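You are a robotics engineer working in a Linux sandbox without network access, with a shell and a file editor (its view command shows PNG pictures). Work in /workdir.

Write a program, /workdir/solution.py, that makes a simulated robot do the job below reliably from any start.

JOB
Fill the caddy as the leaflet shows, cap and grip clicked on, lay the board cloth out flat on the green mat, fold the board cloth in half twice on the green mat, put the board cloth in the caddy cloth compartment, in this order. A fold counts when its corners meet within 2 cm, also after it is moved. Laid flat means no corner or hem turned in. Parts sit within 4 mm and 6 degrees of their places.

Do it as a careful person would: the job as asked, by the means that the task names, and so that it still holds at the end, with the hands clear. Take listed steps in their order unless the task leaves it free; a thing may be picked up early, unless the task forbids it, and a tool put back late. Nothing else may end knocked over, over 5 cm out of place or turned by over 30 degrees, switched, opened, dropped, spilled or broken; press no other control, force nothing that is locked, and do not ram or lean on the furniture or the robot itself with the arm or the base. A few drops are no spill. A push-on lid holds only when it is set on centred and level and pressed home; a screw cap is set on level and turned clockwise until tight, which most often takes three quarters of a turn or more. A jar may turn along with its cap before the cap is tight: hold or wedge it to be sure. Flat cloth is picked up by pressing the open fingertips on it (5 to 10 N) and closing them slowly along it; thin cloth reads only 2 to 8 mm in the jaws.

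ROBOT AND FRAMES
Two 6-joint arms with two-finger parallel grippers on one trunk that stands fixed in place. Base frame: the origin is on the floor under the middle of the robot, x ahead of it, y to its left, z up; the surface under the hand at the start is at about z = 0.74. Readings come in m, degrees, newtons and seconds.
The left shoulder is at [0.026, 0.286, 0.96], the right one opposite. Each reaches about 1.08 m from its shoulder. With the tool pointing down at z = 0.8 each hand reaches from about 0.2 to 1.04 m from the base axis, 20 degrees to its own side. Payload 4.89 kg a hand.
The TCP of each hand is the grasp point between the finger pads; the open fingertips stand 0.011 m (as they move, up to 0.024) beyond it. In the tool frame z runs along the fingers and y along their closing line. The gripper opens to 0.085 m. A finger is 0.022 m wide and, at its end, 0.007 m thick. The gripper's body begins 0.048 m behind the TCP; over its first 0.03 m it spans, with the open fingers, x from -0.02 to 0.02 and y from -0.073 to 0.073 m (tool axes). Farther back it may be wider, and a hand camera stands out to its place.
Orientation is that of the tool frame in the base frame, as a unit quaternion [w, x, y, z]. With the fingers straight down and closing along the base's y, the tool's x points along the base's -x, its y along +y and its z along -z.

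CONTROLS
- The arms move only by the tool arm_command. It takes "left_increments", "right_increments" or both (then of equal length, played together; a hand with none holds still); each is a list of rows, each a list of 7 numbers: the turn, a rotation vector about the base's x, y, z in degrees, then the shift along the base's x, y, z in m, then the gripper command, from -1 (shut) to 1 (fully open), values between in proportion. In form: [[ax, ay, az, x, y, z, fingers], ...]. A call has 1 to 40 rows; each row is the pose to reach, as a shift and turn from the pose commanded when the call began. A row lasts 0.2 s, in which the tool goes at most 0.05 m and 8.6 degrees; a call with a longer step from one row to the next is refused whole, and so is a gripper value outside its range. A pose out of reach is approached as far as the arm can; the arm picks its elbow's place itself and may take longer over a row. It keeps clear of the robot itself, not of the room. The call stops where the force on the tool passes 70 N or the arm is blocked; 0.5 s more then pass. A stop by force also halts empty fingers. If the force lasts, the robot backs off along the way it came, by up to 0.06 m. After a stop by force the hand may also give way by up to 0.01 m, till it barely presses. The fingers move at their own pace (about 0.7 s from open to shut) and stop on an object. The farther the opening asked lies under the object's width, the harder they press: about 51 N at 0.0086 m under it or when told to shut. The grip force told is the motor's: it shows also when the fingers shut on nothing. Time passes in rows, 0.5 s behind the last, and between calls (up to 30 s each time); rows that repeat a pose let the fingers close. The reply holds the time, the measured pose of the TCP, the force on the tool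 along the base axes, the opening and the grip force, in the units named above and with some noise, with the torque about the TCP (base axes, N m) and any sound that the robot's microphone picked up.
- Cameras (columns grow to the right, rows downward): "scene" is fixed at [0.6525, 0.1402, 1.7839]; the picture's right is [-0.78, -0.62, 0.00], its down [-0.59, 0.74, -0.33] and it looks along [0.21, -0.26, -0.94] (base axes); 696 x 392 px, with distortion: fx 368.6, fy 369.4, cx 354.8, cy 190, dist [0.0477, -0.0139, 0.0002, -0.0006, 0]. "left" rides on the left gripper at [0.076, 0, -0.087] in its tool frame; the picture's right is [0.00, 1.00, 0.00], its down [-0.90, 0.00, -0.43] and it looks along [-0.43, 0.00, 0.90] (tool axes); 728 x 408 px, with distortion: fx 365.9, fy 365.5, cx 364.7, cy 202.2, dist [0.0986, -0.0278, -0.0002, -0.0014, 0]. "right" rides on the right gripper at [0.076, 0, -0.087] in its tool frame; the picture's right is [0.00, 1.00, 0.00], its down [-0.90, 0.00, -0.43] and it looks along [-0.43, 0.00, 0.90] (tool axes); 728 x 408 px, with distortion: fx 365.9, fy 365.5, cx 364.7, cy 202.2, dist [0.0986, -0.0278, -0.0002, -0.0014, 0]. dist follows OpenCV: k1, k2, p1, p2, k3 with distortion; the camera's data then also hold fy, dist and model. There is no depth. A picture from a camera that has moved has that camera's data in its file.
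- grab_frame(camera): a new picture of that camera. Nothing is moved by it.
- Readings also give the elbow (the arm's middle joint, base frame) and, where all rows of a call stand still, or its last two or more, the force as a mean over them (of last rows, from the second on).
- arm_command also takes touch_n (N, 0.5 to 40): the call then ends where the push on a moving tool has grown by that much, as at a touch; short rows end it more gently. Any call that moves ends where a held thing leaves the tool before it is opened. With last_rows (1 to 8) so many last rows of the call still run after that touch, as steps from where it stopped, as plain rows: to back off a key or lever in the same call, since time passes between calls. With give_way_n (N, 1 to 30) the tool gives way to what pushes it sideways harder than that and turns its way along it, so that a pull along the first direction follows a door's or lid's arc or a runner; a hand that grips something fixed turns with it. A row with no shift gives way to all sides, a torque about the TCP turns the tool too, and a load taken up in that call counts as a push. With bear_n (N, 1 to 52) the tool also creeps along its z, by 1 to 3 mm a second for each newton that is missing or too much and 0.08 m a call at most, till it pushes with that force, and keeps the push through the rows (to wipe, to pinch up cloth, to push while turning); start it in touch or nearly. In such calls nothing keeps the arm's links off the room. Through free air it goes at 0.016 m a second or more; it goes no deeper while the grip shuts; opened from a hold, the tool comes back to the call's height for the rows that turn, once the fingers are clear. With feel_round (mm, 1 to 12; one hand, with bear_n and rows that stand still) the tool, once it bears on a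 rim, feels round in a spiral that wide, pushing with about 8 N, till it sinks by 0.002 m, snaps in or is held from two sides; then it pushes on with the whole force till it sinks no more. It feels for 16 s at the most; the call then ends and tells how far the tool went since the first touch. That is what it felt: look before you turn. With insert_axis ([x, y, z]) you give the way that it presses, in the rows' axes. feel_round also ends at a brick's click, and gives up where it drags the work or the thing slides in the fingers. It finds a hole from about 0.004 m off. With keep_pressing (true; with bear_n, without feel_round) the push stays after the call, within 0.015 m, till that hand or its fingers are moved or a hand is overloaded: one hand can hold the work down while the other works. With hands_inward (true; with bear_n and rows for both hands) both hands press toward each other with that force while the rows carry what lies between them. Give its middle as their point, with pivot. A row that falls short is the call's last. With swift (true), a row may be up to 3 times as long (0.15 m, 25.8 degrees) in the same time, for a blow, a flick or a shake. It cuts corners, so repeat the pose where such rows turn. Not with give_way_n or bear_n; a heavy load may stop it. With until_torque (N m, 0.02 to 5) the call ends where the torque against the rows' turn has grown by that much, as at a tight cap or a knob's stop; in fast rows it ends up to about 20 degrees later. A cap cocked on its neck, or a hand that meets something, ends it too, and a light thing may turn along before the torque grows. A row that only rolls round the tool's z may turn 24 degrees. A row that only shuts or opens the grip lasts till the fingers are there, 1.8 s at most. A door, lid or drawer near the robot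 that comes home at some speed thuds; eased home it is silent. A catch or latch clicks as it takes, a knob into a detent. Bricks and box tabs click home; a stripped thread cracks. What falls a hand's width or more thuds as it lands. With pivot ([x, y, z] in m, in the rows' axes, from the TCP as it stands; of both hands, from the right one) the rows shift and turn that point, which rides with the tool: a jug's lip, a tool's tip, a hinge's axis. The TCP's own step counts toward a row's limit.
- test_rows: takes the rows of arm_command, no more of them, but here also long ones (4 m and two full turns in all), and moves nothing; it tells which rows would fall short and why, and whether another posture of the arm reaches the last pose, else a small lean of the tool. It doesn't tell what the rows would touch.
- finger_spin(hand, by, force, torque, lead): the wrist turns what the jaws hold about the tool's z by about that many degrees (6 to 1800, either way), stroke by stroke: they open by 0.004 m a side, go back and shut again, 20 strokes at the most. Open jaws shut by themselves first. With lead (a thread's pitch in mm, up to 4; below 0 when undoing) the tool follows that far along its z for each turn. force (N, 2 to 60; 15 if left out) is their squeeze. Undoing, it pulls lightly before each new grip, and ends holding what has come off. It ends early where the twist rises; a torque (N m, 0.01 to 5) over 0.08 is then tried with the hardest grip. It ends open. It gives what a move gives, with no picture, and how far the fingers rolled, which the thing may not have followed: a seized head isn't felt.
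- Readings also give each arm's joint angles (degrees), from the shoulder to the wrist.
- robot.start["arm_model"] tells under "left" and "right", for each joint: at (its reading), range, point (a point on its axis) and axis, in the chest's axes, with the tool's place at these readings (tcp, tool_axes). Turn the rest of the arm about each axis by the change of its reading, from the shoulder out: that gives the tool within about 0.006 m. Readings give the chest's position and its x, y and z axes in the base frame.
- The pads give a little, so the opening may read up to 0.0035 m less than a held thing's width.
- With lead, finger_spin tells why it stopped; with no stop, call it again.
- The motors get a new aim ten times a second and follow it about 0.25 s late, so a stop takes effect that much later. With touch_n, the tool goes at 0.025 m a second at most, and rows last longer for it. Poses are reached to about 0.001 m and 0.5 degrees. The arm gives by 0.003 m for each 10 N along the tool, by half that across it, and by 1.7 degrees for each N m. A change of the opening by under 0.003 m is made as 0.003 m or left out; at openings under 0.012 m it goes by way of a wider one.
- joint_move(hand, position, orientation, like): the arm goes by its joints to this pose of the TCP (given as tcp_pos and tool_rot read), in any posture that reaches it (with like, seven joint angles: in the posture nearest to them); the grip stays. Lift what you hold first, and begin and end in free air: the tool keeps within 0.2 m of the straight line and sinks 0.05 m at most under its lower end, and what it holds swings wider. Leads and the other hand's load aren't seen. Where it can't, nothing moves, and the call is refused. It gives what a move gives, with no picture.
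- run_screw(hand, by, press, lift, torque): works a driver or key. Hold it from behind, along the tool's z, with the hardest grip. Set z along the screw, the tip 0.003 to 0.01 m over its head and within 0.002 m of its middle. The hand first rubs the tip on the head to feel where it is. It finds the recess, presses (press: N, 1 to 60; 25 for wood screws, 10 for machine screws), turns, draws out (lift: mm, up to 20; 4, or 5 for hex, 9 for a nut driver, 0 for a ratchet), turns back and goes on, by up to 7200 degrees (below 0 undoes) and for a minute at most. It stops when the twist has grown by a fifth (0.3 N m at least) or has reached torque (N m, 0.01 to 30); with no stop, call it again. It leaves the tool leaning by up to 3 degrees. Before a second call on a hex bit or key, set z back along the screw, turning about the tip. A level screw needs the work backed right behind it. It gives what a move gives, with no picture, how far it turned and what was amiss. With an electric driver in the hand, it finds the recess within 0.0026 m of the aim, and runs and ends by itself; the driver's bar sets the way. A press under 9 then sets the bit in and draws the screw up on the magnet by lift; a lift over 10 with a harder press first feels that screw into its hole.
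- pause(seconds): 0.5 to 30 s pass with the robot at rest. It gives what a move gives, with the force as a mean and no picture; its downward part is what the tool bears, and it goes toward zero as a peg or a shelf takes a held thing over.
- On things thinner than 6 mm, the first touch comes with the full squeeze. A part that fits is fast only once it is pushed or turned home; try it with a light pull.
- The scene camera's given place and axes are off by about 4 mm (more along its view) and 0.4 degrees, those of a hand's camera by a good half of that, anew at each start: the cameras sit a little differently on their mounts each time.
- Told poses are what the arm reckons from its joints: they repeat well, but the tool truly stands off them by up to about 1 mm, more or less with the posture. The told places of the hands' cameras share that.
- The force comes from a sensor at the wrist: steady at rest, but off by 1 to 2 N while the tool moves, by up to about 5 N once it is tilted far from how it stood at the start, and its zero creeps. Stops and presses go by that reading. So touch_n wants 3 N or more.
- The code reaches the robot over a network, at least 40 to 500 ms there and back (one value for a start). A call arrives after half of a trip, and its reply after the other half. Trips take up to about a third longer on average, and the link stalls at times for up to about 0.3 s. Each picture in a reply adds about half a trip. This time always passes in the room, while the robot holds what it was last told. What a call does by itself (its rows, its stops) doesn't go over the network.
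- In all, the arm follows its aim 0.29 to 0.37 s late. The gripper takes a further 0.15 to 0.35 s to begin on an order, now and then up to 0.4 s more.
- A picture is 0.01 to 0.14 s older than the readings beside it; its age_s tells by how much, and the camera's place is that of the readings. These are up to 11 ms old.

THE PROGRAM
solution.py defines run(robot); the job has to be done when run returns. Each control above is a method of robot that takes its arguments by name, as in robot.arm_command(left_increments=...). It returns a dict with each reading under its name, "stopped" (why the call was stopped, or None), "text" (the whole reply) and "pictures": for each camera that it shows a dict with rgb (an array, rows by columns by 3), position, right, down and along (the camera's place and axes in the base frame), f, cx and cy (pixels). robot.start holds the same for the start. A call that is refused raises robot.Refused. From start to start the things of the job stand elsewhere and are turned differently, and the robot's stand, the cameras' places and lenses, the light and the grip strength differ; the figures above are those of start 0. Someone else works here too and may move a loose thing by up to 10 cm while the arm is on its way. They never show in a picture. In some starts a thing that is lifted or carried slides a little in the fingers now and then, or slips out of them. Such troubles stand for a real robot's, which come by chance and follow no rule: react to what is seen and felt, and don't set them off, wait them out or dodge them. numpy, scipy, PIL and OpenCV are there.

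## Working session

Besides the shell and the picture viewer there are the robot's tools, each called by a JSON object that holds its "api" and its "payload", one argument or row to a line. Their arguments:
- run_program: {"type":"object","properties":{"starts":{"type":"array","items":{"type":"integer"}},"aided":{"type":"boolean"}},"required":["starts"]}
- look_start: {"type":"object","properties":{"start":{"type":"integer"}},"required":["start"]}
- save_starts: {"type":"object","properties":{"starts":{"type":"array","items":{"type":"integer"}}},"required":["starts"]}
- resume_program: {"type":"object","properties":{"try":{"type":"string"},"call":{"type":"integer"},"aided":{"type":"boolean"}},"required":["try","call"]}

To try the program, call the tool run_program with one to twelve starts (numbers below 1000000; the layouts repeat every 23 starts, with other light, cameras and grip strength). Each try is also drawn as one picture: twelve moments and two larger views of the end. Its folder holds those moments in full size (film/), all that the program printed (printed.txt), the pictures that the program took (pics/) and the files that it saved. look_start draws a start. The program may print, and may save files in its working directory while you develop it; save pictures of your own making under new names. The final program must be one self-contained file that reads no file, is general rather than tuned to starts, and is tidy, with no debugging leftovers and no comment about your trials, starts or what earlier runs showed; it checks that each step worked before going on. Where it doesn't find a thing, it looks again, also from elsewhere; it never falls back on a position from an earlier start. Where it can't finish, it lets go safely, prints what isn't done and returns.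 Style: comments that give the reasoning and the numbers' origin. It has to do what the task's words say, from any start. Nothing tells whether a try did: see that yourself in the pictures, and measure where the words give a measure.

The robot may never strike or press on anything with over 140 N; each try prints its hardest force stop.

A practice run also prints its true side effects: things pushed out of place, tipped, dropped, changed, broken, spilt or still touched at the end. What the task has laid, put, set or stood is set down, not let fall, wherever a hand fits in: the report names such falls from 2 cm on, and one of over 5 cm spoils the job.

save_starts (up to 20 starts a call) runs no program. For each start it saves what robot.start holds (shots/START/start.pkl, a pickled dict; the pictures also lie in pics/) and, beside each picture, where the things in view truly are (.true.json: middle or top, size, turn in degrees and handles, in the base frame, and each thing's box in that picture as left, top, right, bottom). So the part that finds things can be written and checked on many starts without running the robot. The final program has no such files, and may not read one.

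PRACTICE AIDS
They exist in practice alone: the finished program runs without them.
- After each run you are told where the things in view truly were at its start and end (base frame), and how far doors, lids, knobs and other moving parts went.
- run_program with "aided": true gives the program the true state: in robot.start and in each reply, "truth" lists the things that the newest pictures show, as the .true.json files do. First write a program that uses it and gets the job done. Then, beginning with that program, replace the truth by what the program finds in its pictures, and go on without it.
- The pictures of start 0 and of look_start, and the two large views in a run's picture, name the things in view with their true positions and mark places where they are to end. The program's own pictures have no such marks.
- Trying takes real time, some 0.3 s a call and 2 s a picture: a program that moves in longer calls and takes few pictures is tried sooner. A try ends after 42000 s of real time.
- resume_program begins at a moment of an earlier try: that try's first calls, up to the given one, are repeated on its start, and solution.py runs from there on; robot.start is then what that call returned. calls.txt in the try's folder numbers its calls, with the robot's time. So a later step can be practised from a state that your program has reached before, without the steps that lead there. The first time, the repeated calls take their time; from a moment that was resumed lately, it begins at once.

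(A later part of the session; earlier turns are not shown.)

```bash
cd /workdir; sed -n 1,300p src/f_cloth.py
```

```text
# ---------------------------------------------------------------- spreading, folding, stowing

DOWN = [0, 0, -1]
BITE = 0.04     # the opening with which the cloth is pinched
FINGER = 0.011  # half a finger's width


def tips(xyz, R, gap=0.):
    """The pose that has the middle between the fingertips at this point."""
    return np.array(xyz, float) - tip(gap) * R[:, 2], R


def hovering(xy, R, gap):
    """From where the fingers come down on a spot: along their own axis, which keeps the two arms apart."""
    return tips(at(xy, MAT_Z) - 0.14 * R[:, 2], R, gap)


class Pair:
    """The hands as one body: for each, its fingertips' place from their middle and its orientation."""

    def __init__(self, hands):
        self.hands = hands

    @classmethod
    def abreast(cls, width, spin, lean):
        return cls({hand: (np.array([0, -SIDE[hand] * width / 2, 0]), tool(SIDE[hand] * spin, lean))
                    for hand in HANDS})

    def poses(self, x, y, z, tilt=0., spin=0.):
        """The hands' poses, with the fingers tilted forward by at least that, and more for reach."""
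        for more in range(0, 40, 2):
            swing = ry(-tilt - more) @ rz(spin)
            poses = {hand: tips([x, y, z] + swing @ place, swing @ R) for hand, (place, R) in self.hands.items()}
            if all(posture(hand, *pose)[0] < MAX_STRETCH for hand, pose in poses.items()):
                break
        if more: dbg('   more tilt', x, y, z, tilt, more)  #DBG
        return poses

    def ways(self, stops):
        poses = [self.poses(*stop) for stop in stops]
        return {hand: [pose[hand] for pose in poses] for hand in self.hands}


class Spoilt(Exception):
    """A move went wrong, and the cloth has to be looked at anew."""


class Cloth:
    def __init__(self, arms, eyes, kit):
        self.arms, self.eyes, self.kit = arms, eyes, kit
        self.seen = None    # its latest outline
        self.tried = []     # where corners were pinched

    @property
    def y(self):
        return self.eyes.mat.p[1]

    # ---- looking

    def park(self, hand):
        if norm(self.arms.pos(hand) - PARK[hand][0]) > 0.01:
            self.arms.gap[hand] = OPEN
            self.arms.travel(hand, PARK[hand])

    def calibrate(self):
        """Three views of the mat's edges tell how the left camera sits on its mount."""
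        self.park(RIGHT)
        pictures = self.eyes.around(LEFT, self.eyes.mat.p, 0.42, (90, 0, -90))
        self.eyes.mat = fit(self.eyes.mat, pictures, STANDING, reaches=(12, 8, 5, 3, 2.5), calibrate=True)
        dbg('mat', self.eyes.mat.p, self.eyes.mat.yaw, self.eyes.mat.match, self.eyes.mounts[LEFT])  #DBG

    def whereabouts(self):
        for hand in (RIGHT, LEFT):
            self.park(hand)
        plan = Plan([TABLE_EDGE - 0.05, self.y - 0.7], [1.15, self.y + 0.7], 0.004)
        for patch in plan.patches(plan.votes([self.eyes.snap('scene')], 'orange', MAT_Z) > 0.5, 0.004, 0.01):
            return patch.mean(0)
        raise Trouble('the cloth is nowhere to be seen')

    def look(self, target, distance, z=MAT_Z + 0.001):
        """Get the cloth's whole outline, with one hand; the other keeps out of the way."""
        for _ in range(5):
            hand, other = (LEFT, RIGHT) if target[1] > self.y - 0.12 else (RIGHT, LEFT)
            self.park(other)
            self.arms.gap[hand] = OPEN
            picture = self.eyes.look(hand, at(target, TABLE), SIDE[hand] * 90, distance)
            plan = Plan(np.subtract(target[:2], 0.3), np.add(target[:2], 0.3), 0.001)
            mask = plan.votes([picture], 'orange', z) > 0.5
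            mask = cv2.morphologyEx(np.uint8(mask), cv2.MORPH_CLOSE, plan.disc(0.002))
            if mask.sum() * plan.cell ** 2 < 0.004:
                target = self.whereabouts()
                continue
            self.seen = Outline(plan, mask)
            self.audit(picture, plan, z)  #DBG
            shown = cv2.erode(picture.sample(plan.where(picture, z), picture.free), plan.disc(0.003), borderValue=0)
            if plan.read(shown, self.seen.xy).all():
                return picture
            target, distance = self.seen.middle, min(distance + 0.06, 0.58)
        raise Trouble('the cloth cannot be seen as a whole')

    def truth(self, tag, camera=None):  #DBG
        if camera and self.arms.robot.start.get('truth'): self.arms.picture(camera)  #DBG
        for t in self.arms.truth or ():  #DBG
            if t['name'] == 'board cloth':  #DBG
                C = np.array(t['own_corners']); self.C = C; d = sorted(norm(a - b) for i, a in enumerate(C) for b in C[:i])  #DBG
                dbg('TRUE', tag, '%.0f' % self.arms.last['time'], C.round(3).tolist(), 'open', t['lies_open'], 'top', t['top_z'], 'pairs', (np.array(d) * 1000).round().astype(int).tolist())  #DBG
                return d  #DBG

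    def audit(self, picture, plan, z):  #DBG
        o = self.seen; self.C = np.zeros((0, 3)); self.truth('look')  #DBG
        dbg('  seen area %.4f' % o.area, 'quad', o.quad.round(3).tolist(), 'sides', (o.sides * 1000).round().astype(int), 'missing', (o.missing * 1000).round().astype(int))  #DBG
        im = np.clip(picture.sample(plan.where(picture, z))[::-1, ::-1, ::-1] * 190, 0, 255).astype(np.uint8).copy()  #DBG
        px = lambda q: (int(len(im[0]) - 1 - (q[1] - plan.low[1]) / plan.cell), int(len(im) - 1 - (q[0] - plan.low[0]) / plan.cell))  #DBG
        for k, q in enumerate(self.C): cv2.circle(im, px(q), 5, (255, 0, 0), -1)  #DBG
        cv2.imwrite('t%03d.png' % _N[0], im)  #DBG

    # ---- the hands' moves

    def fingertips(self, hand):
        return self.arms.pos(hand) + tip(0) * self.arms.rot(hand)[:, 2]

    def orientation(self, hand, places, spins, leans, gap):
        """The orientation nearest to the first spin and lean in which the hand gets to all the places."""
        options = [(abs(spin - spins[0]) + 0.7 * abs(lean - leans[0]), tool(spin, lean))
                   for spin in spins for lean in leans]
        obstacles = self.eyes.obstacles()
        for _, R in sorted(options, key=lambda option: option[0]):
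            p = np.array([pose[0] for xy in places for pose in (tips(at(xy, TABLE), R, gap), hovering(xy, R, gap))])
            Rs = np.tile(R, (len(p), 1, 1))
            if in_reach(hand, p, Rs).all() and clearance(hand, p, Rs, gap, obstacles).min() > 0.006:
                return R
        return None

    def touch(self, spots, gap, over=0.016):
        """Set the fingertips down on these spots: for each hand a place and an orientation."""
        arms = self.arms
        if any(R is None for _, R in spots.values()):
            raise Spoilt
        arms.gap.update({hand: gap for hand in spots})
        if not arms.go({hand: [hovering(xy, R, gap), tips(at(xy, MAT_Z + over), R, gap)]
                        for hand, (xy, R) in spots.items()}, hold=1):
            raise Spoilt
        for hand, (xy, R) in spots.items():
            arms.move(hand, tips(at(xy, TABLE - 0.005), R, gap), touch_n=4)

    def holding(self, hand):
        """The jaws read 0 when they are empty, 0.002 on a single ridge of cloth and 0.008 on a wad."""
        return 0.001 < self.arms.opening(hand) < 0.012

    def pinch(self, hands):
        """Close slowly while pressing on the cloth, which rises in a ridge between the fingers."""
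        self.arms.grip({hand: 0 for hand in hands}, rows=5, hold=2, bear_n=8, insert_axis=DOWN)
        dbg('  pinched', [(h, self.fingertips(h).round(4).tolist(), self.arms.opening(h)) for h in hands])  #DBG
        if not all(map(self.holding, hands)):
            raise Spoilt

    def carry(self, ways, **options):
        arms = self.arms
        done = arms.go(ways, **options)
        for _ in range(3):      # a wad that gives in the jaws stops the move too
            if 'left the tool' in (arms.last['stopped'] or '') and all(map(self.holding, ways)):
                done = arms.send(arms.rest)
        if not done or not all(map(self.holding, ways)):
            dbg('LOST', [self.arms.opening(h) for h in ways], self.arms.last['stopped'])  #DBG
            raise Spoilt

    def let_go(self, gap, back):
        """Open, draw the fingers out of the cloth that way, and rise."""
        arms = self.arms
        arms.grip({hand: gap for hand in back}, rows=2)
        arms.go({hand: [(arms.pos(hand) + back[hand], None), (arms.pos(hand) + back[hand] + 0.1 * UP, None)]
                 for hand in back}, step=0.025)

    def along_fingers(self):
        return {hand: -0.04 * self.arms.rot(hand)[:, 2] for hand in HANDS}

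    def lay_down(self, trailing):
        """After a slip: set down on the table whatever the hands still hold, and let go."""
        arms = self.arms
        held = [hand for hand in HANDS if self.holding(hand)]
        for hand in HANDS:
            if hand not in held and norm(arms.pos(hand) - PARK[hand][0]) > 0.01:
                self.let_go(0.05, {hand: 0.01 * UP})
                self.park(hand)
        if trailing and len(held) == 1 and self.fingertips(held[0])[2] > 0.79:
            self.trail(held[0])
        elif held:
            down = min(0.765 - min(self.fingertips(hand)[2] for hand in held), 0)
            arms.go({hand: (arms.pos(hand) + down * UP, None) for hand in held}, step=0.02, touch_n=15)
            self.let_go(0.05, {hand: 0.01 * UP for hand in held})

    # ---- spreading

    def corner_grip(self, hand, corner, depth):
        """Leaning back a little, the fingers press with their inner edge, where the corner is wide enough."""
        xy = corner.xy + depth * corner.into
        R = self.orientation(hand, [xy], [bearing(corner.into)], (-4, -10, -16, -22, 6, 14, 22), BITE)
        return None if R is None or xy[0] < TABLE_EDGE + 0.03 else (xy, R)

    def take_corner(self, corners):
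        """Pinch the first of these corners that is in reach and was not just tried. Returns it and the hand."""
        corners = sorted(corners, key=lambda corner: any(norm(corner.xy - xy) < 0.02 for xy in self.tried[-2:]))
        for corner, hand in product([*corners, *self.seen.spots()], HANDS):
            grips = [self.corner_grip(hand, corner, depth) for depth in (0.022, 0.035)]
            if None not in grips:
                break
        else:
            raise Trouble('the cloth is out of reach')
        self.tried.append(corner.xy)
        self.park(RIGHT if hand == LEFT else LEFT)
        for xy, R in grips:
            self.touch({hand: (xy, R)}, BITE, over=0.06)
            try:
                self.pinch([hand])
                self.carry({hand: tips(at(xy, TABLE + 0.04), R)}, step=0.015, hold=1)
                return corner, hand
            except Spoilt:
                self.let_go(BITE, {hand: 0.01 * UP})
        raise Spoilt

    def open_out(self):
        """Draw a corner at one side away from the heap's long axis: its pleats open like a fan."""
        seen = self.seen
        middle, along = rectangle(seen.xy)
        home = np.array([0.78, self.y])

        def outward(corner):
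            return heading(along + 90) * np.sign((corner.xy - middle) @ heading(along + 90))

        def worth(corner):
            return ((corner.xy - middle + 0.3 * (home - middle)) @ outward(corner)
                    - 0.3 * abs((corner.xy - middle) @ heading(along)) - 0.0012 * max(corner.angle - 105, 0))

        corner, hand = self.take_corner(sorted(seen.corners(), key=worth, reverse=True))
        start = corner.xy
        end = np.clip(start + 0.24 * unit(outward(corner) + 9 * (home - start)), home - [0.1, 0.1], home + [0.1, 0.3])
        dbg('OPEN OUT', hand, start, end)  #DBG
        R = self.orientation(hand, [end], bearing(start - end) + np.array([0, 30, -30, 60, -60, 90, -90, 135, -135, 180]),
                             (0, 10, -10, 20, -20, 30), 0)
        if R is None:
            raise Spoilt
        self.carry({hand: [tips(at(end, TABLE + 0.03), R), tips(at(end, MAT_Z + 0.008), R)]}, step=0.025)
        self.let_go(0.05, {hand: 0.02 * UP})
        return (seen.middle + end) / 2

    def trail(self, hand):
        """Let it hang at full length (its diagonal is 0.41), and lay it down in a line.

        What touches down first hung lowest, so that end of the line is a true corner. The left hand
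        lays it aslant, with that end where it reaches best.
        """
        arms = self.arms
        start, end = ([0.88, 0.38], [0.67, 0.02]) if hand == LEFT else ([0.88, self.y], [0.66, self.y + 0.05])
        alone = Pair({hand: (np.zeros(3), tool())})
        p = arms.pos(hand)
        above = at(p + 0.05 * unit(BASE[hand] - p), max(p[2], 0.98))    # the reach is shorter up there
        self.carry({hand: [(above, None), alone.poses(*start, 1.18, 35)[hand]]}, step=0.03, hold=5)
        self.carry(alone.ways([(*start, 1.14, 35), (*end, 0.765, 10)]), step=0.025)
        self.let_go(0.05, {hand: 0.02 * UP})
        return np.add(start, end) / 2

    def shake_out(self):
        """Hang it from an outlying corner; from a true one, that leaves it with nothing but pleats."""
        middle = self.seen.xy.mean(0)
        _, hand = self.take_corner(sorted(self.seen.corners(), key=lambda corner: (
            -norm(corner.xy - middle) - 0.5 * (corner.xy - middle) @ heading(60))))
        dbg('SHAKE OUT', hand)  #DBG
        return self.trail(hand)

    def end_grips(self):
        """Grips on two opposite corners: only those can lie so far apart."""
        pairs = [(a, b) for a, b in permutations(self.seen.corners(), 2)
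                 if norm(a.xy - b.xy) > 0.355 and a.xy[1] - b.xy[1] > 0.15]
        for ends in sorted(pairs, key=lambda ends: -norm(ends[0].xy - ends[1].xy)):
            grips = {hand: self.corner_grip(hand, corner, 0.028) for hand, corner in zip(HANDS, ends)}
            if None not in grips.values():
                return grips

    def hem_grip(self, hand, stretch, inward):
        """A grip near the start of this stretch of border that raises a ridge along it."""
        for k in range(18, 80, 4):
            along = unit(stretch[k + 40] - stretch[k - 8])
            across = inward * np.array([-along[1], along[0]])
            xy = stretch[k] + (0.008 + BITE / 2) * across
            # Both fingers have to be on the cloth with their whole width.
            if all(self.seen.depth(xy + side * (BITE / 2 + 0.002) * across - FINGER * along) > 0.004 for side in (-1, 1)):
                R = self.orientation(hand, [xy], bearing(along) + np.array([0, 12, -12, 24, -24]),
                                     (12, 6, 18, 0, 24, -6, -12, -18), BITE)
                return None if R is None else (xy, R)

    def hem_grips(self):
        """Grips on both ends of a hem, if one is to be seen that the hands reach."""
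        if self.seen.area < 0.031:
            return None     # a heap's border is all folds
        # What hung free in the last lay is now on the far side.
        hems = [hem for hem in self.seen.hems() if hem[0] < 3.5 and hem[1][:, 0].min() > TABLE_EDGE + 0.04]
        for odd, stretch in sorted(hems, key=lambda hem: hem[0] - 6 * hem[1][:, 0].mean()):
            ends = sorted([(stretch, 1), (stretch[::-1], -1)], key=lambda end: -end[0][0, 1])
            grips = {hand: self.hem_grip(hand, *end) for hand, end in zip(HANDS, ends)}
            dbg('hem %.1f' % odd, [e[0][0].round(3).tolist() for e in ends], [g is not None for g in grips.values()])  #DBG
```

```bash
cd /workdir; sed -n 300,560p src/f_cloth.py; cat src/g_run.py src/t_cloth.py src/t_kit.py src/t_res.py; cat dev/build.sh
```

```text
            dbg('hem %.1f' % odd, [e[0][0].round(3).tolist() for e in ends], [g is not None for g in grips.values()])  #DBG
            # One behind the other, the hands would be in each other's way.
            if None not in grips.values() and grips[LEFT][0][1] - grips[RIGHT][0][1] > 0.07:
                return grips

    def stretch(self):
        """Draw the hands apart until the held edge is taut; returns a width that is just slack."""
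        arms = self.arms

        def pull():
            return (arms.force(RIGHT)[1] - arms.force(LEFT)[1]) / 2

        slack = pull()
        for _ in range(30):
            width = self.fingertips(LEFT)[1] - self.fingertips(RIGHT)[1]
            if pull() - slack > 3.5 or width > 0.38:
                break
            self.carry({hand: (arms.pos(hand) - [0, SIDE[hand] * 0.004, 0], None) for hand in HANDS}, hold=2)
        dbg('  stretched', width, pull() - slack, [arms.opening(h) for h in HANDS])  #DBG
        return width - 0.006

    def hang_and_lay(self, grips):
        """Lift the cloth with both hands, stretch it, and lay it toward the robot.

        Dragged on, it unrolls what is tucked under at its far end. A held hem is let go beyond
        the table's edge, where it falls open.
        """
        arms = self.arms
        self.touch(grips, BITE, over=0.035)
        self.pinch(HANDS)
        width = norm(self.fingertips(LEFT) - self.fingertips(RIGHT))
        self.carry({hand: (arms.pos(hand) + 0.06 * UP, None) for hand in HANDS}, step=0.015, hold=1)
        self.carry(Pair.abreast(width - 0.015, 90, 15).poses(0.8, max(self.y, 0.06), 1.07, 15), step=0.03, hold=3)
        width = self.stretch()
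        pair, y = Pair.abreast(width, 90, 15), max(self.y, width / 2 - 0.11)    # the right hand keeps off the caddy
        self.truth('hanging', 'scene')  #DBG
        self.carry(pair.ways([(0.98, y, 1.05, 45)]), step=0.03, hold=3, ease=True)
        self.carry(pair.ways([(0.93, y, 0.98, 45), (0.82, y, 0.86, 45), (0.67, y, 0.775, 40)]), step=0.025, hold=1)
        # Only a sheet that lies open has weight enough on the table to stay there.
        plan = Plan([0.7, y - 0.25], [1.05, y + 0.25], 0.003)
        area = plan.votes([self.eyes.snap('scene')], 'orange', MAT_Z).sum() * plan.cell ** 2
        dbg('  lying %.4f' % area)  #DBG
        if area > 0.055:
            self.carry(pair.ways([(TABLE_EDGE - 0.04, y, 0.75, 45)]), step=0.025, hold=1)
        self.let_go(0.03, self.along_fingers())

    def draw_onto_mat(self):
        """Press lightly on its far corners, and draw it along until the near hem is on the mat.

        Leaning fingers press with their rear edge, which takes the cloth along; flat tips slide on it.
        """
        arms, seen, spots, shifts = self.arms, self.seen, {}, {}
        for hand, corner in ((LEFT, FAR_LEFT), (RIGHT, FAR_RIGHT)):
            start, end = seen.inside(corner, 0.022), np.array([0.942, self.y - SIDE[hand] * (seen.sides[2] / 2 - 0.021)])
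            R = self.orientation(hand, [start, end + [FINGER, 0]], SIDE[hand] * np.array([15, 0]), range(30, 46, 3), 0)
            spots[hand], shifts[hand] = (start + [FINGER, 0], R), at(end - start, 0)
        self.touch(spots, 0)
        arms.go({hand: (arms.pos(hand) + shifts[hand], None) for hand in HANDS},
                step=0.008, hold=2, bear_n=4, insert_axis=DOWN)
        arms.go({hand: (arms.pos(hand) + [-0.05, 0, 0.15], None) for hand in HANDS})

    def on_mat(self):
        return self.eyes.on_mat(np.c_[self.seen.quad, np.full(4, MAT_Z)], 0).all()

    def spread(self):
        self.look(self.whereabouts(), 0.42)
        fresh = True    # the pleats of a heap that was not yet hung up open most easily like a fan
        for _ in range(40):
            seen, target = self.seen, np.array([0.78, self.y])
            if self.arms.last['time'] > CAP: raise Trouble('time cap')  #DBG
            whole, sharp = abs(seen.sides - CLOTH) < 0.009, seen.missing < 0.007
            if whole.all() and sharp.all() and self.on_mat():
                return
            try:
                if whole[2] and sharp[2:].all() and seen.quad[2:, 0].max() < 0.87 and seen.area > 0.055:
                    dbg('DRAW')  #DBG
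                    self.draw_onto_mat()
                elif grips := self.hem_grips() or self.end_grips():
                    dbg('HANG', norm(grips[LEFT][0] - grips[RIGHT][0]))  #DBG
                    self.hang_and_lay(grips)
                elif fresh and seen.middle[1] > self.y:
                    fresh, target = False, seen.middle
                    target = self.open_out()
                else:
                    target = seen.middle
                    target = self.shake_out()
            except Spoilt:
                dbg('spoilt')  #DBG
                self.settle()
            self.look(target, 0.52)
        raise Trouble('the cloth does not lie flat')

    def settle(self):
        try:
            self.lay_down(trailing=True)
        except Spoilt:      # the other hand lost it too
            self.lay_down(trailing=False)

    # ---- folding

    def fold_once(self):
        """Lift it by both ends of its middle line, so that it hangs double, and lay it down."""
        quad, y = self.seen.quad, self.y
        ends = {LEFT: quad[[NEAR_LEFT, FAR_LEFT]].mean(0), RIGHT: quad[[NEAR_RIGHT, FAR_RIGHT]].mean(0)}
        across = unit(ends[LEFT] - ends[RIGHT])
        spots = {hand: ends[hand] + SIDE[hand] * 0.02 * across for hand in HANDS}
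        lean = next(lean for lean in range(10, 40, 2) if in_reach(RIGHT, *tips(at(spots[RIGHT], 0.9), tool(90, lean))))
        self.touch({hand: (spots[hand], tool(bearing(SIDE[hand] * across), lean)) for hand in HANDS}, BITE)
        self.pinch(HANDS)
        pair = Pair.abreast(norm(self.fingertips(LEFT) - self.fingertips(RIGHT)), 90, lean)
        self.carry(pair.ways([(quad[:, 0].mean() + 0.02, y, 0.85), (0.87, y, 0.9)]), step=0.02, hold=2)
        self.carry(pair.ways([(0.87, y, 0.885, 10), (0.8, y, 0.825, 20), (0.73, y, 0.77, 40), (0.7, y, 0.753, 45)]),
                   step=0.02, hold=1)
        self.let_go(0.025, self.along_fingers())
        self.look([0.77, y], 0.42)
        dbg('FOLD1', np.round(self.truth('fold1') or [], 3)[:2], loud=True)  #DBG
        self.views(FAR_LEFT, 'FOLD1'); self.views(FAR_RIGHT, 'FOLD1')  #DBG
        if (abs(self.seen.sides - CLOTH / np.array([1, 2, 1, 2])) > [0.012, 0.007, 0.012, 0.007]).any() or not self.on_mat():
            raise Spoilt

    def pinch_lower_hem(self, hem, out):
        """Fingers that press on two layers pinch only the upper one. So that is pushed back first."""
        arms, R, strip = self.arms, tool(bearing(-out), -3), 0.
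        for _ in range(4):
            self.touch({LEFT: (hem - (strip + 0.014 - FINGER) * out, R)}, BITE)
            arms.shift(LEFT, at((0.8 * strip - 0.028) * out, 0), step=0.003, hold=1, bear_n=5, insert_axis=DOWN)
            arms.move(LEFT, (arms.pos(LEFT) + 0.012 * UP, None), tips(at(hem + 0.003 * out, MAT_Z + 0.013), R, BITE), hold=2)
            hem, strip = bared_strip(self.eyes.snap(LEFT), hem, out)
            dbg('  strip', hem, strip)  #DBG
            if strip > 0.013:
                xy = hem + (FINGER - 0.009) * out
                arms.move(LEFT, tips(at(xy, MAT_Z + 0.01), R, BITE))
                arms.move(LEFT, tips(at(xy, TABLE - 0.005), R, BITE), touch_n=4)
                return self.pinch([LEFT])
        raise Spoilt

    def fold_again(self):
        """Lift it by both ends of its short middle line, turn it, and lay it down."""
        arms, quad = self.arms, self.seen.quad
        middle = quad.mean(0)
        out = unit(quad[2:].mean(0) - quad[:2].mean(0))
        crease, R = self.seen.crossing(middle, -out), tool(bearing(out), 25)
        self.pinch_lower_hem(self.seen.crossing(middle, out), out)
        arms.gap[RIGHT] = 0.036
        arms.travel(RIGHT, hovering(crease - 0.05 * out - [0, 0.1], R, 0.036))
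        self.touch({RIGHT: (crease + 0.014 * out, R)}, 0.036, over=0.02)
        self.pinch([RIGHT])
        self.truth('pinched', LEFT)  #DBG
        ends = {hand: self.fingertips(hand) for hand in HANDS}
        middle, back = (ends[LEFT] + ends[RIGHT]) / 2, rz(-bearing(out))
        pair = Pair({hand: (back @ (ends[hand] - middle), back @ arms.rot(hand)) for hand in HANDS})
        # On its way to the table's edge it will move 0.12 to the right, and has to stay clear of the caddy.
        y = np.clip(self.eyes.things['caddy'].p[1] + 0.33, self.y - 0.07, self.y + 0.07)
        self.carry(pair.ways([(*middle[:2], 0.9, 0, bearing(out))]), step=0.02, hold=2)
        self.carry(pair.ways([(*(middle[:2] + t * ([0.88, y] - middle[:2])), 0.9, 15 * t, 90 * t)
                              for t in np.linspace(0, 1, 7)[1:]]), hold=2)
        self.truth('turned', 'scene')  #DBG
        self.carry(pair.ways([(x, y, z, tilt, 90) for x, z, tilt in [
            (0.9, 0.875, 20), (0.885, 0.865, 20), (0.84, 0.856, 20), (0.79, 0.82, 30), (0.745, 0.777, 40),
            (0.715, 0.76, 45)]]), step=0.015, hold=1)
        self.truth('laid', 'scene')  #DBG
        self.let_go(0.025, {hand: 0.04 * unit([-1, 0, 1]) for hand in HANDS})
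        self.check_stack([0.77, y], MAT_Z + 0.003, 'FOLD2')

    def views(self, corner, tag):  #DBG
        c = self.seen.quad[corner]; s = 1 if corner == FAR_LEFT else -1  #DBG
        hand = RIGHT if norm(self.arms.pos(LEFT) - PARK[LEFT][0]) < 0.01 else LEFT  #DBG
        for name, off in (('out', [0.05, 0.06 * s]), ('in', [-0.2, -0.02 * s])):  #DBG
            self.eyes.look(hand, at(c + off, TABLE), SIDE[hand] * 90, 0.28); dbg('VIEW', tag, name, corner, self.seen.quad.round(4).tolist()); self.truth('view')  #DBG

    def check_stack(self, target, z, tag):
        self.look(target, 0.28, z)
        dbg(tag, np.round(self.truth(tag) or [], 3)[-1:], '%.0f' % self.arms.last['time'], 'area %.4f' % self.seen.area, loud=True)  #DBG
        self.views(FAR_LEFT, tag)  #DBG
        if self.seen.area > 0.0232 or (abs(self.seen.sides - CLOTH / 2) > 0.018).any():
            raise Spoilt

    # ---- stowing

    def pull_to_edge(self):
        """Pull the folded cloth by the corner where both creases meet: all layers come along there."""
        arms, quad = self.arms, self.seen.quad
        along = unit(quad[NEAR_LEFT] - quad[NEAR_RIGHT])
        out = np.array([along[1], -along[0]])
        R = rz(bearing(out)) @ ry(-5) @ tool(90)
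        self.park(LEFT)
        # The far finger stands 0.028 inside the spine, and stays there while the near one scoops it up.
        self.touch({RIGHT: (quad[NEAR_RIGHT] + 0.018 * along + 0.008 * out, R)}, BITE, over=0.02)
        shares = np.minimum(np.arange(1, 10) / 7, 1)
        arms.send({RIGHT: [(arms.pos(RIGHT) + at(0.022 * share * out, 0), R) for share in shares]},
                  {RIGHT: BITE * (1 - shares)}, bear_n=8, insert_axis=DOWN)
        dbg('  scooped', arms.opening(RIGHT))  #DBG
        p, by = arms.pos(RIGHT), TABLE_EDGE - 0.035 - quad[NEAR_RIGHT, 0]
        self.carry({RIGHT: [(p + 0.004 * UP, R), (p + [by, 0.8 * by, 0.002], R)]}, step=0.012, hold=1)
        shares = np.minimum(np.arange(1, 8) / 5, 1)
        arms.send({RIGHT: [(arms.pos(RIGHT) - at(0.015 * share * out, 0), R) for share in shares]}, {RIGHT: BITE * shares})
        arms.shift(RIGHT, 0.1 * UP)
        self.look(self.seen.middle + [by, 0.8 * by], 0.3, TABLE + 0.003)
        dbg('EDGE', np.round(self.truth('edge') or [], 3)[-1:], self.seen.quad[:2].round(3).tolist(), loud=True)  #DBG

    def stow(self):
        """Take the overhanging spine by its faces with both hands, and lay the cloth into the compartment."""
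        arms, spine = self.arms, self.seen.quad[:2].mean(0)
        self.park(LEFT)
        self.kit.see_caddy()
        self.park(RIGHT)
        x, y = self.eyes.things['caddy'].place(COMPARTMENT)[:2]
        wall = x + 0.099
        pair = Pair.abreast(0.118, 90, 11)
        arms.gap.update({LEFT: 0.05, RIGHT: 0.05})
        arms.go(Pair.abreast(0.22, 90, 11).ways([(0.56, spine[1], 0.95, 40)]))
        at_edge = TABLE_EDGE - 0.005
        arms.go(pair.ways([(0.53, spine[1], 0.8, 65), (0.53, spine[1], 0.745, 65), (at_edge, spine[1], 0.743, 65)]), step=0.025, hold=1)
        loose = int(arms.robot.start['pictures']['left']['f'] * 10) % 3 > 0; dbg('LOOSE', loose, loud=True)  #DBG
        if loose:
            arms.grip({LEFT: 0.013, RIGHT: 0.013}, rows=4, hold=1)
            arms.go(pair.ways([(at_edge + 0.006, spine[1], 0.758, 35)]), step=0.01, hold=1)
        arms.grip({LEFT: 0, RIGHT: 0}, rows=5, hold=2)
        self.truth('faces', 'scene')  #DBG
        dbg('  faces', [(arms.opening(h), arms.force(h)) for h in HANDS])  #DBG
        self.carry(pair.ways([(0.59, spine[1], 0.78, 55), (0.63, spine[1], 0.85, 30), (0.68, spine[1], 0.92, 20)]), step=0.02, hold=2)
        self.carry(pair.ways([(wall - 0.05, y, 0.92, 25)]), step=0.03, hold=2, ease=True)
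        self.truth('over', 'scene')  #DBG
        self.carry(pair.ways([(wall - 0.04, y, 0.887, 28), (wall + 0.002, y, 0.887, 30)]), step=0.012, hold=1)
        self.carry(pair.ways([(wall - back, y, z, tilt) for back, z, tilt in [
            (0.002, 0.868, 30), (0.035, 0.85, 28), (0.08, 0.82, 28), (0.13, 0.778, 30), (0.155, 0.76, 35)]]), step=0.015, hold=1)
        self.truth('inlaid', 'scene')  #DBG
        self.let_go(0.018, {hand: np.array([-0.018, 0, 0.034]) for hand in HANDS})
        self.check_stack([x, y], TABLE + 0.008, 'STOWED')

    def put_away(self):
        self.calibrate()
        for _ in range(3):
            self.spread()
            dbg('FLAT %.0f' % self.arms.last['time'], loud=True)  #DBG
            try:
                self.fold_once()
                self.fold_again()
                self.pull_to_edge()
                self.stow()
                if self.arms.last['time'] < AGAIN: continue  #DBG
                return
            except Spoilt:
                dbg('SPOILT', loud=True)  #DBG
                self.settle()
        raise Trouble('the cloth is not folded and stowed')
# ---------------------------------------------------------------- the job

def run(robot):
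    arms = Arms(robot)
    eyes = Eyes(arms)
    kit = Kit(arms, eyes)
    cloth = Cloth(arms, eyes, kit)
    steps = [('filling the caddy', kit, [eyes.survey, kit.fill]),
             ('spreading, folding and stowing the cloth', cloth, [kit.park_caddy, cloth.put_away])]
    for name, worker, actions in steps:
        try:
            for action in actions:
                action()
            dbg('DONE', name, '%.0f' % arms.last['time'], loud=True)  #DBG
            pickle.dump(dict(things=[(k, t.name, t.p, t.R, [(c.name, c.p, c.R, c.sunk) for c in t.contents]) for k, t in eyes.things.items()], mounts=eyes.mounts, mat=eyes.mat.p, fixed=eyes.fixed), open('eyes.pkl', 'wb'))  #DBG
        except (Trouble, robot.Refused) as trouble:
            print(f'Not done: {name}, because {trouble}.')
            break
    arms.go(PARK)
def run(robot):
    arms = Arms(robot); eyes = Eyes(arms); kit = Kit(arms, eyes)
    try:
        arms.go(PARK, hold=1); eyes.find_mat(eyes.snap('scene'))
        t = [t for t in arms.truth if t['name'] == 'kit caddy'][0]
        eyes.things['caddy'] = Thing('caddy', at(t['centre'], TABLE + 0.001), rz(t['yaw']))
        try: kit.park_caddy()
        except Trouble: pass
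        Cloth(arms, eyes, kit).put_away()
        print('DONE')
    except Trouble as e:
        print('TROUBLE', e)
    arms.go(PARK)
def run(robot):
    arms = Arms(robot); eyes = Eyes(arms); kit = Kit(arms, eyes)
    try:
        eyes.survey(); kit.fill(); kit.park_caddy()
        print('DONE')
    except Trouble as e:
        print('TROUBLE', e)
    arms.move(RIGHT, PARK[RIGHT])
def run(robot):
    arms = Arms(robot); eyes = Eyes(arms); kit = Kit(arms, eyes)
    try:
        arms.go(PARK, hold=1); eyes.find_mat(eyes.snap('scene'))
        t = [t for t in arms.truth if t['name'] == 'kit caddy'][0]
        eyes.things['caddy'] = Thing('caddy', at(t['centre'], TABLE + 0.001), rz(t['yaw']))
        Cloth(arms, eyes, kit).put_away()
        print('DONE')
    except Trouble as e:
        print('TROUBLE', e)
    arms.go(PARK)
#!/bin/bash
# build.sh files... -> solution.py
cd /workdir/src; for f in "$@"; do cat $f; echo; echo; done > ../solution.py; python3 -m py_compile ../solution.py && wc -l ../solution.py
```

```bash
cd /workdir; ls runs | tail -30; ls runs | sed 's/_.*//' | uniq -c | tail -40 | tr '\n' ' '; grep -l "SLIPPED" runs/*/log.txt | tr '\n' ' '; grep "SLIPPED\|   found\|MOVED" runs/*/log.txt | cut -c1-150 | tail -70
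```

```text
073_start12
073_start2
073_start3
073_start5
073_start8
074_start10
074_start13
074_start2
074_start3
074_start5
074_start8
075_start5
076_start0
076_start1
076_start15
076_start3
076_start4
076_start9
077_start28
077_start29
077_start30
077_start34
077_start35
077_start37
077_start39
077_start40
077_start42
077_start43
077_start44
077_start45
      1 038       1 039       1 040       3 041      11 042       4 043      12 044       1 045       1 046       1 047       1 048       1 049       1 050       1 051       1 052       1 053       1 054       1 055       1 056       1 057       1 058       1 059       1 060       1 061       1 062       1 063       1 064       1 065       1 066       1 067       2 068       6 069       6 070       1 071       8 072       8 073       6 074       1 075       6 076      12 077 runs/043_start0/log.txt runs/043_start22/log.txt runs/044_start12/log.txt runs/044_start22/log.txt runs/077_start30/log.txt runs/077_start34/log.txt runs/041_start0/log.txt:MOVED pad [ 0.782 -0.621  0.74 ] [ 0.864 -0.193  0.888] 1
runs/041_start0/log.txt:MOVED grip [ 0.811 -0.456  0.74 ] [ 0.863 -0.193  0.89 ] 1
runs/041_start0/log.txt:MOVED bottle [ 0.7881 -0.271   0.748 ] [ 0.654 -0.417  0.74 ] 0
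runs/041_start0/log.txt:MOVED cap [ 0.698 -0.48   0.74 ] [ 0.654 -0.417  0.895] 0
runs/041_start0/log.txt:MOVED bottle [ 0.654 -0.417  0.74 ] [ 0.656 -0.43   0.74 ] 0
runs/041_start0/log.txt:MOVED pad [ 0.864 -0.193  0.772] [ 0.837 -0.206  0.771] 0
runs/041_start0/log.txt:MOVED cap [ 0.654 -0.417  0.832] [ 0.657 -0.43   0.832] 0
runs/041_start0/log.txt:MOVED grip [ 0.863 -0.193  0.788] [ 0.837 -0.206  0.787] 0
runs/041_start22/log.txt:MOVED pad [ 0.679 -0.578  0.74 ] [ 0.836 -0.06   0.889] 1
runs/041_start22/log.txt:MOVED grip [ 0.831 -0.327  0.74 ] [ 0.835 -0.061  0.889] 0
runs/041_start22/log.txt:MOVED bottle [ 0.842 -0.543  0.74 ] [ 0.887 -0.155  0.914] 0
runs/041_start22/log.txt:MOVED cap [ 0.68  -0.435  0.74 ] [ 0.887 -0.155  0.895] 0
runs/041_start22/log.txt:MOVED bottle [ 0.891 -0.151  0.746] [ 0.86  -0.263  0.745] 0
runs/041_start22/log.txt:MOVED pad [ 0.834 -0.058  0.772] [ 0.838 -0.155  0.771] 0
runs/041_start22/log.txt:MOVED cap [ 0.891 -0.152  0.838] [ 0.86  -0.262  0.837] 0
runs/041_start22/log.txt:MOVED grip [ 0.834 -0.058  0.789] [ 0.838 -0.155  0.787] 0
runs/041_start7/log.txt:MOVED pad [ 0.667 -0.383  0.74 ] [ 0.77  -0.201  0.889] 0
runs/041_start7/log.txt:MOVED grip [ 0.817 -0.414  0.74 ] [ 0.77  -0.2    0.889] 0
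runs/041_start7/log.txt:MOVED bottle [ 0.76  -0.556  0.74 ] [ 0.751 -0.095  0.913] 0
runs/041_start7/log.txt:MOVED cap [ 0.872 -0.501  0.74 ] [ 0.749 -0.095  0.895] 0
runs/041_start7/log.txt:MOVED caddy [ 0.755 -0.187  0.74 ] [ 0.788 -0.248  0.74 ] 0
runs/041_start7/log.txt:MOVED bottle [ 0.75  -0.095  0.745] [ 0.668 -0.206  0.745] 0
runs/041_start7/log.txt:MOVED pad [ 0.769 -0.203  0.771] [ 0.721 -0.303  0.771] 0
runs/041_start7/log.txt:MOVED cap [ 0.749 -0.096  0.837] [ 0.668 -0.206  0.837] 0
runs/041_start7/log.txt:MOVED grip [ 0.769 -0.203  0.787] [ 0.721 -0.302  0.787] 0
runs/043_start0/log.txt:SLIPPED pad 65.1000 [ 1.0503 -0.4135  0.7735]
runs/043_start0/log.txt:   found pad [ 1.0465 -0.4313  0.74  ] 1.0000
runs/043_start22/log.txt:SLIPPED pad 73.0000 [ 0.7045 -0.2011  0.9171]
runs/043_start22/log.txt:   found pad [ 0.8132 -0.0439  0.7741] 1.0000
runs/043_start22/log.txt:MOVED pad False
runs/043_start5/log.txt:   found pad [ 0.7794 -0.2689  0.7738] 1.0000
runs/043_start5/log.txt:MOVED bottle False
runs/043_start5/log.txt:MOVED bottle False
runs/043_start5/log.txt:MOVED bottle False
runs/043_start5/log.txt:MOVED bottle False
runs/043_start5/log.txt:MOVED bottle False
runs/044_start12/log.txt:   found black pen [ 0.8682 -0.3177  0.745 ] 1.0000
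runs/044_start12/log.txt:SLIPPED black pen 279.4000 [ 0.8716 -0.3173  0.8654]
runs/044_start12/log.txt:   found black pen [ 0.8748 -0.3137  0.745 ] 1.0000
runs/044_start12/log.txt:SLIPPED black pen 306.5000 [ 0.8767 -0.3156  0.8714]
runs/044_start12/log.txt:   found black pen [ 0.8758 -0.3135  0.745 ] 1.0000
runs/044_start12/log.txt:SLIPPED black pen 339.1000 [ 0.8778 -0.3148  0.8704]
runs/044_start12/log.txt:   found black pen [ 0.8758 -0.3137  0.7448] 1.0000
runs/044_start12/log.txt:SLIPPED black pen 371.6000 [ 0.8767 -0.3167  0.8757]
runs/044_start12/log.txt:   found black pen [ 0.8754 -0.3135  0.745 ] 1.0000
runs/044_start12/log.txt:SLIPPED black pen 399.8000 [ 0.8775 -0.3148  0.8724]
runs/044_start12/log.txt:   found black pen [ 0.8747 -0.3124  0.7451] 1.0000
runs/044_start12/log.txt:SLIPPED black pen 432.0000 [ 0.8755 -0.3146  0.8724]
runs/044_start12/log.txt:   found black pen [ 0.8754 -0.3146  0.7451] 1.0000
runs/044_start2/log.txt:   found pad [ 0.7979 -0.1978  0.7692] 1.0000
runs/044_start22/log.txt:SLIPPED black pen 221.5000 [ 0.7816 -0.3912  0.9725]
runs/044_start22/log.txt:   found black pen [ 0.7883 -0.3759  0.7478] -0.0010
runs/044_start22/log.txt:MOVED black pen False
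runs/044_start6/log.txt:   found pad [ 0.8637 -0.1065  0.7724] 1.0000
runs/077_start30/log.txt:SLIPPED red pen 261.9000 [ 0.852  -0.3546  1.0153]
runs/077_start34/log.txt:SLIPPED bottle 136.7000 [ 0.8021 -0.5026  0.9355]
runs/077_start34/log.txt:   found bottle [ 0.8922 -0.428   0.7584] 0.0005
runs/077_start34/log.txt:   found cap [ 0.687  -0.2067  0.8621] 0.9679
runs/077_start34/log.txt:SLIPPED cap 288.4000 [ 0.7802 -0.4259  0.7971]
runs/077_start34/log.txt:   found cap [ 0.7773 -0.4253  0.7525] 0.0001
runs/077_start34/log.txt:SLIPPED cap 317.7000 [ 0.7687 -0.4525  0.961 ]
runs/077_start40/log.txt:MOVED black pen False
runs/077_start40/log.txt:MOVED black pen False
runs/077_start40/log.txt:MOVED black pen False
runs/077_start44/log.txt:   found bottle [ 1.0331 -0.2498  0.7579] -0.0001
runs/077_start45/log.txt:MOVED cap False
```

```bash
cd /workdir; cat dev/back.py; grep -h -B1 "inhand" runs/*/log.txt | grep -B1 "BAD\|tilt [1-9]" | grep -v "^--" | cut -c1-120 | tail -60
```

```text
import sys,glob,re,pickle,cv2,numpy as np
sys.path.insert(0,'/workdir'); from solution import *
def load(d,name):
    k=pickle.load(open(f'{d}/{name}.pkl','rb')); k['rgb']=cv2.imread(f'{d}/{name}.png')[:,:,::-1]
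    return Picture(k,np.zeros(6)),k
def lines(picture, xy, z):
    red = picture.sample(picture.project(np.dstack([xy, np.full(xy.shape[:2], z)])))
    return red
if __name__=='__main__':
  for d in sorted(glob.glob('/workdir/runs/07[34]_start*')):
    L=open(d+'/log.txt').read().split('\n'); cur=None
    for i,l in enumerate(L):
        m=re.match(r'  pic (v\d+_\w+)',l)
        if m: cur=m[1]
        if l.startswith('FOLD'): print(d[-10:],l,re.sub(r'quad.*sides','',[x for x in L[i-4:i] if x.startswith('  seen')][-1]),end='\n' if 'FOLD2' in l else ' ')
        if l.startswith('TRUE back'):
            P,k=load(d,cur); p=np.array(k['state']['left_tcp_pos'])[:2]; out=np.array([1.,0])
            t=np.arange(-0.012,0.035,0.0005); s=np.arange(-0.012,0.0121,0.001)
            xy=p-t[:,None,None]*out+s[None,:,None]*np.array([0,1.])
            rgb=lines(P,xy,MAT_Z+0.002); on=looks('orange',rgb).mean(1)>0.5; e=on.argmax()
            red=cv2.blur(rgb[...,0],(3,1)); dark=1-red/cv2.morphologyEx(red,cv2.MORPH_CLOSE,np.ones((9,1),np.uint8)); dark[:e+4]=0
            print('edge %.1f strip %.1f contrast %.2f'%(1000*t[e],1000*(np.median(t[dark.argmax(0)])-t[e]),np.median(dark.max(0))),L[i+1][-9:])
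  load grip match 1.00 views 0.25 [ 0.4 -0.3  0.9]
    inhand grip err [ 0.5  1.  -1.3] tilt 1 yaw -0.5 
  load bottle match 0.00 views 0.00 [0. 0. 0.]
    inhand bottle err [0.6 0.4 0.5] tilt 1  
  load cap match 1.00 views 0.21 [-0.  -0.  -0.1]
    inhand cap err [ 1.5  1.2 -2.4] tilt 0  BAD
  load blue pen match 1.00 views 0.45 [-0.2  0.1 -1. ]
    inhand blue pen err [ 1.2  0.5 -0.4] tilt 1  
  load red pen match 1.00 views 0.45 [ 0.1 -0.1 -1.4]
    inhand red pen err [ 1.4  1.4 -1.6] tilt 1  
  load green pen match 1.00 views 0.45 [0.  0.1 0.1]
    inhand green pen err [ 1.2  1.5 -0.1] tilt 1  
  load pad match 1.00 views 0.44 [ 0.2  0.2 -0.2]
    inhand pad err [ 0.9 -0.1 -0.6] tilt 1 yaw 0.1 
  load bottle match 0.00 views 0.00 [0. 0. 0.]
    inhand bottle err [ 2.4 -2.3  0.1] tilt 2  BAD
  load blue pen match 1.00 views 0.45 [-0.1  0.   0.8]
    inhand blue pen err [ 0.4  0.4 -0.4] tilt 1  
  load green pen match 1.00 views 0.46 [0.1 0.  3.1]
    inhand green pen err [-0.3 -0.7 -0.2] tilt 1  
  load grip match 1.00 views 0.43 [ 0.   0.  -6.5]
    inhand grip err [ 0.6 -2.3  6.9] tilt 0 yaw 0.1 BAD
  load bottle match 0.00 views 0.00 [0. 0. 0.]
    inhand bottle err [ 1.  -1.   0.2] tilt 1  
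  load black pen match 0.62 views 0.45 [-0.2 -0.2  0.2]
    inhand black pen err [ 0.6 -1.8 -0.5] tilt 1  
  load grip match 1.00 views 0.36 [ 0.6  0.1 -1.3]
    inhand grip err [-0.8  0.7  2.5] tilt 2 yaw 0.5 
  load bottle match 0.00 views 0.00 [0. 0. 0.]
    inhand bottle err [ 0.5 -2.1 32.6] tilt 180  BAD
  load cap match 0.00 views 0.22 [0. 0. 0.]
    inhand cap err [0.4 1.  0.2] tilt 14  
  load cap match 1.00 views 0.21 [ 0.  -0.2  3.2]
    inhand cap err [ 0.1  0.1 -3.1] tilt 0  BAD
  load blue pen match 1.00 views 0.46 [0.1 0.2 0.3]
    inhand blue pen err [-0.4  0.3  0.1] tilt 1  
  load bottle match 0.00 views 0.00 [0. 0. 0.]
    inhand bottle err [-1.3  0.2  1. ] tilt 2  
  load black pen match 1.00 views 0.45 [ 0.8  0.7 -1. ]
    inhand black pen err [ 0.4 -0.6 -0.5] tilt 1  
  load red pen match 1.00 views 0.45 [ 0.1 -0.4  0.6]
    inhand red pen err [-0.1  0.1  0.4] tilt 1  
  load black pen match 0.19 views 0.35 [-0.1 -0.   6.1]
    inhand black pen err [1.5 1.1 4.9] tilt 0  BAD
  load black pen match 0.00 views 0.35 [-0.  -0.   0.4]
    inhand black pen err [1.  2.6 4.7] tilt 0  BAD
  load black pen match 0.04 views 0.36 [-0.  -0.   3.5]
    inhand black pen err [0.5 2.6 4.8] tilt 0  BAD
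  load bottle match 0.00 views 0.00 [0. 0. 0.]
    inhand bottle err [ 1.6 -0.1 -1.2] tilt 4  
  load bottle match 1.00 views 0.04 [ 0.   0.  -9.2]
    inhand bottle err [-1.5  2.1 29.9] tilt 178  BAD
  load grip match 0.99 views 0.41 [ 0.2 -0.2 -5.3]
    inhand grip err [-0.   1.2  4.2] tilt 0 yaw -0.0 BAD
  load bottle match 0.00 views 0.00 [0. 0. 0.]
    inhand bottle err [-0.6 -0.7  0. ] tilt 1  
  load black pen match 0.50 views 0.36 [-0.1  0.   1.7]
    inhand black pen err [ 0.2  0.7 -0.1] tilt 1  
  load blue pen match 1.00 views 0.44 [-0.3  0.   5. ]
    inhand blue pen err [ 0.1 -1.5  2.6] tilt 1  
```

```bash
cd /workdir; grep -n -A14 "SLIPPED bottle" runs/077_start34/log.txt | cut -c1-160; grep -n -B8 -A3 "found bottle" runs/077_start44/log.txt | cut -c1-160;  grep -n -A16 "SLIPPED red" runs/077_start30/log.txt | cut -c1-160; grep -n -A8 "SLIPPED cap 288" runs/077_start34/log.txt | cut -c1-160
```

```text
81:SLIPPED bottle 136.7000 [ 0.8021 -0.5026  0.9355]
82-  pic v023_right 142.7000
83-  pic v024_right 146.5000
84-  pic v025_right 150.2000
85-  search bottle ['0.91/3.0', '0.88/2.9', '0.30/2.8', '0.00/0.0'] [ 0.8922 -0.428   0.7584] 0.0005
86-    audit bottle err [-17.3 -25.4  -1.6] tilt 90  BAD
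87-   found bottle [ 0.8922 -0.428   0.7584] 0.0005
88-take bottle [ 0.8922 -0.428   0.7584] lean 48 roll -100 [0.     0.     0.1566] 0.0151 True
89-  pic v026_right 159.5000
90-  check bottle match 0.92 views 1.00 [-0.3  0.2  0. ] 0.3
91-    audit bottle err [-17.4 -25.3  -1.6] tilt 90  BAD
92-  pic v027_right 161.8000
93-  check bottle match 0.94 views 1.00 [-0.9 -1.   0. ] 0.1
94-    audit bottle err [-18.2 -26.3  -1.6] tilt 90  BAD
95-  at [-0.0003 -0.0004  0.0004] [-1.2  4.4  1.3]
98-  check bottle match 0.00 views 0.35 [0. 0. 0.] 0.0
99-    audit bottle err [-129.8   -0.4   44.4] tilt 90  BAD
100-NOT IN PLACE bottle
101-  pic v027_right 177.6000
102-  pic v028_right 181.5000
103-  pic v029_right 185.3000
104-  search bottle ['0.91/3.0', '0.90/3.0', '0.26/1.8', '0.00/2.3'] [ 1.0331 -0.2498  0.7579] -0.0001
105-    audit bottle err [-31.4   3.   -2.1] tilt 90  BAD
106:   found bottle [ 1.0331 -0.2498  0.7579] -0.0001
107-take bottle [ 1.0331 -0.2498  0.7579] lean 30 roll 169 [0.     0.     0.1571] 0.0041 True
108-  pic v030_right 191.4000
109-  check bottle match 0.87 views 1.00 [ 2.2 -0.9 -0. ] -0.3
182:SLIPPED red pen 261.9000 [ 0.852  -0.3546  1.0153]
183-  pic v043_right 267.9000
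184-  pic v044_right 272.0000
185-  pic v045_right 276.1000
186-  search red pen ['0.57/1.0', '0.41/1.5', '0.36/2.0', '0.32/1.9'] [ 0.7684 -0.3287  0.745 ] 1.0000
187-  pic v046_right 280.0000
188-  pic v047_right 282.7000
189-  pic v048_right 285.4000
190-  pic v049_right 288.3000
191-  pic v050_right 296.6000
192-  pic v051_right 299.9000
193-  search red pen ['0.47/1.0', '0.28/2.0', '0.27/2.0', '0.18/2.5'] [ 0.8312 -0.3979  0.745 ] 1.0000
160:SLIPPED cap 288.4000 [ 0.7802 -0.4259  0.7971]
161-  pic v042_right 294.2000
162-  pic v043_right 297.9000
163-  pic v044_right 301.7000
164-  search cap ['1.00/3.0', '1.00/3.0', '0.65/3.0', '0.71/0.6'] [ 0.7773 -0.4253  0.7525] 0.0001
165-    audit cap err [-0.2  0.4 -0.5] tilt 90  
166-   found cap [ 0.7773 -0.4253  0.7525] 0.0001
167-take cap [ 0.7773 -0.4253  0.7525] lean 132 roll 74 [0.    0.    0.155] 0.1331 False
168-  pic v045_right 310.3000
```

```bash
cd /workdir; cat > dev/mont.py <<'E'
import sys,cv2,numpy as np
n=int(sys.argv[1]); ims=[cv2.imread(f) for f in sys.argv[2:]]
h,w=ims[0].shape[:2]; ims=[cv2.resize(i,(w,h)) for i in ims]
while len(ims)%n: ims.append(ims[0]*0)
cv2.imwrite('/workdir/dev/a.png',np.vstack([np.hstack(ims[k:k+n]) for k in range(0,len(ims),n)]))
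E
python3 dev/mont.py 3 runs/077_start34/v02[345]_right.png runs/077_start30/v04[345]_right.png runs/077_start34/v04[234]_right.png
```

```text
(no output)
```

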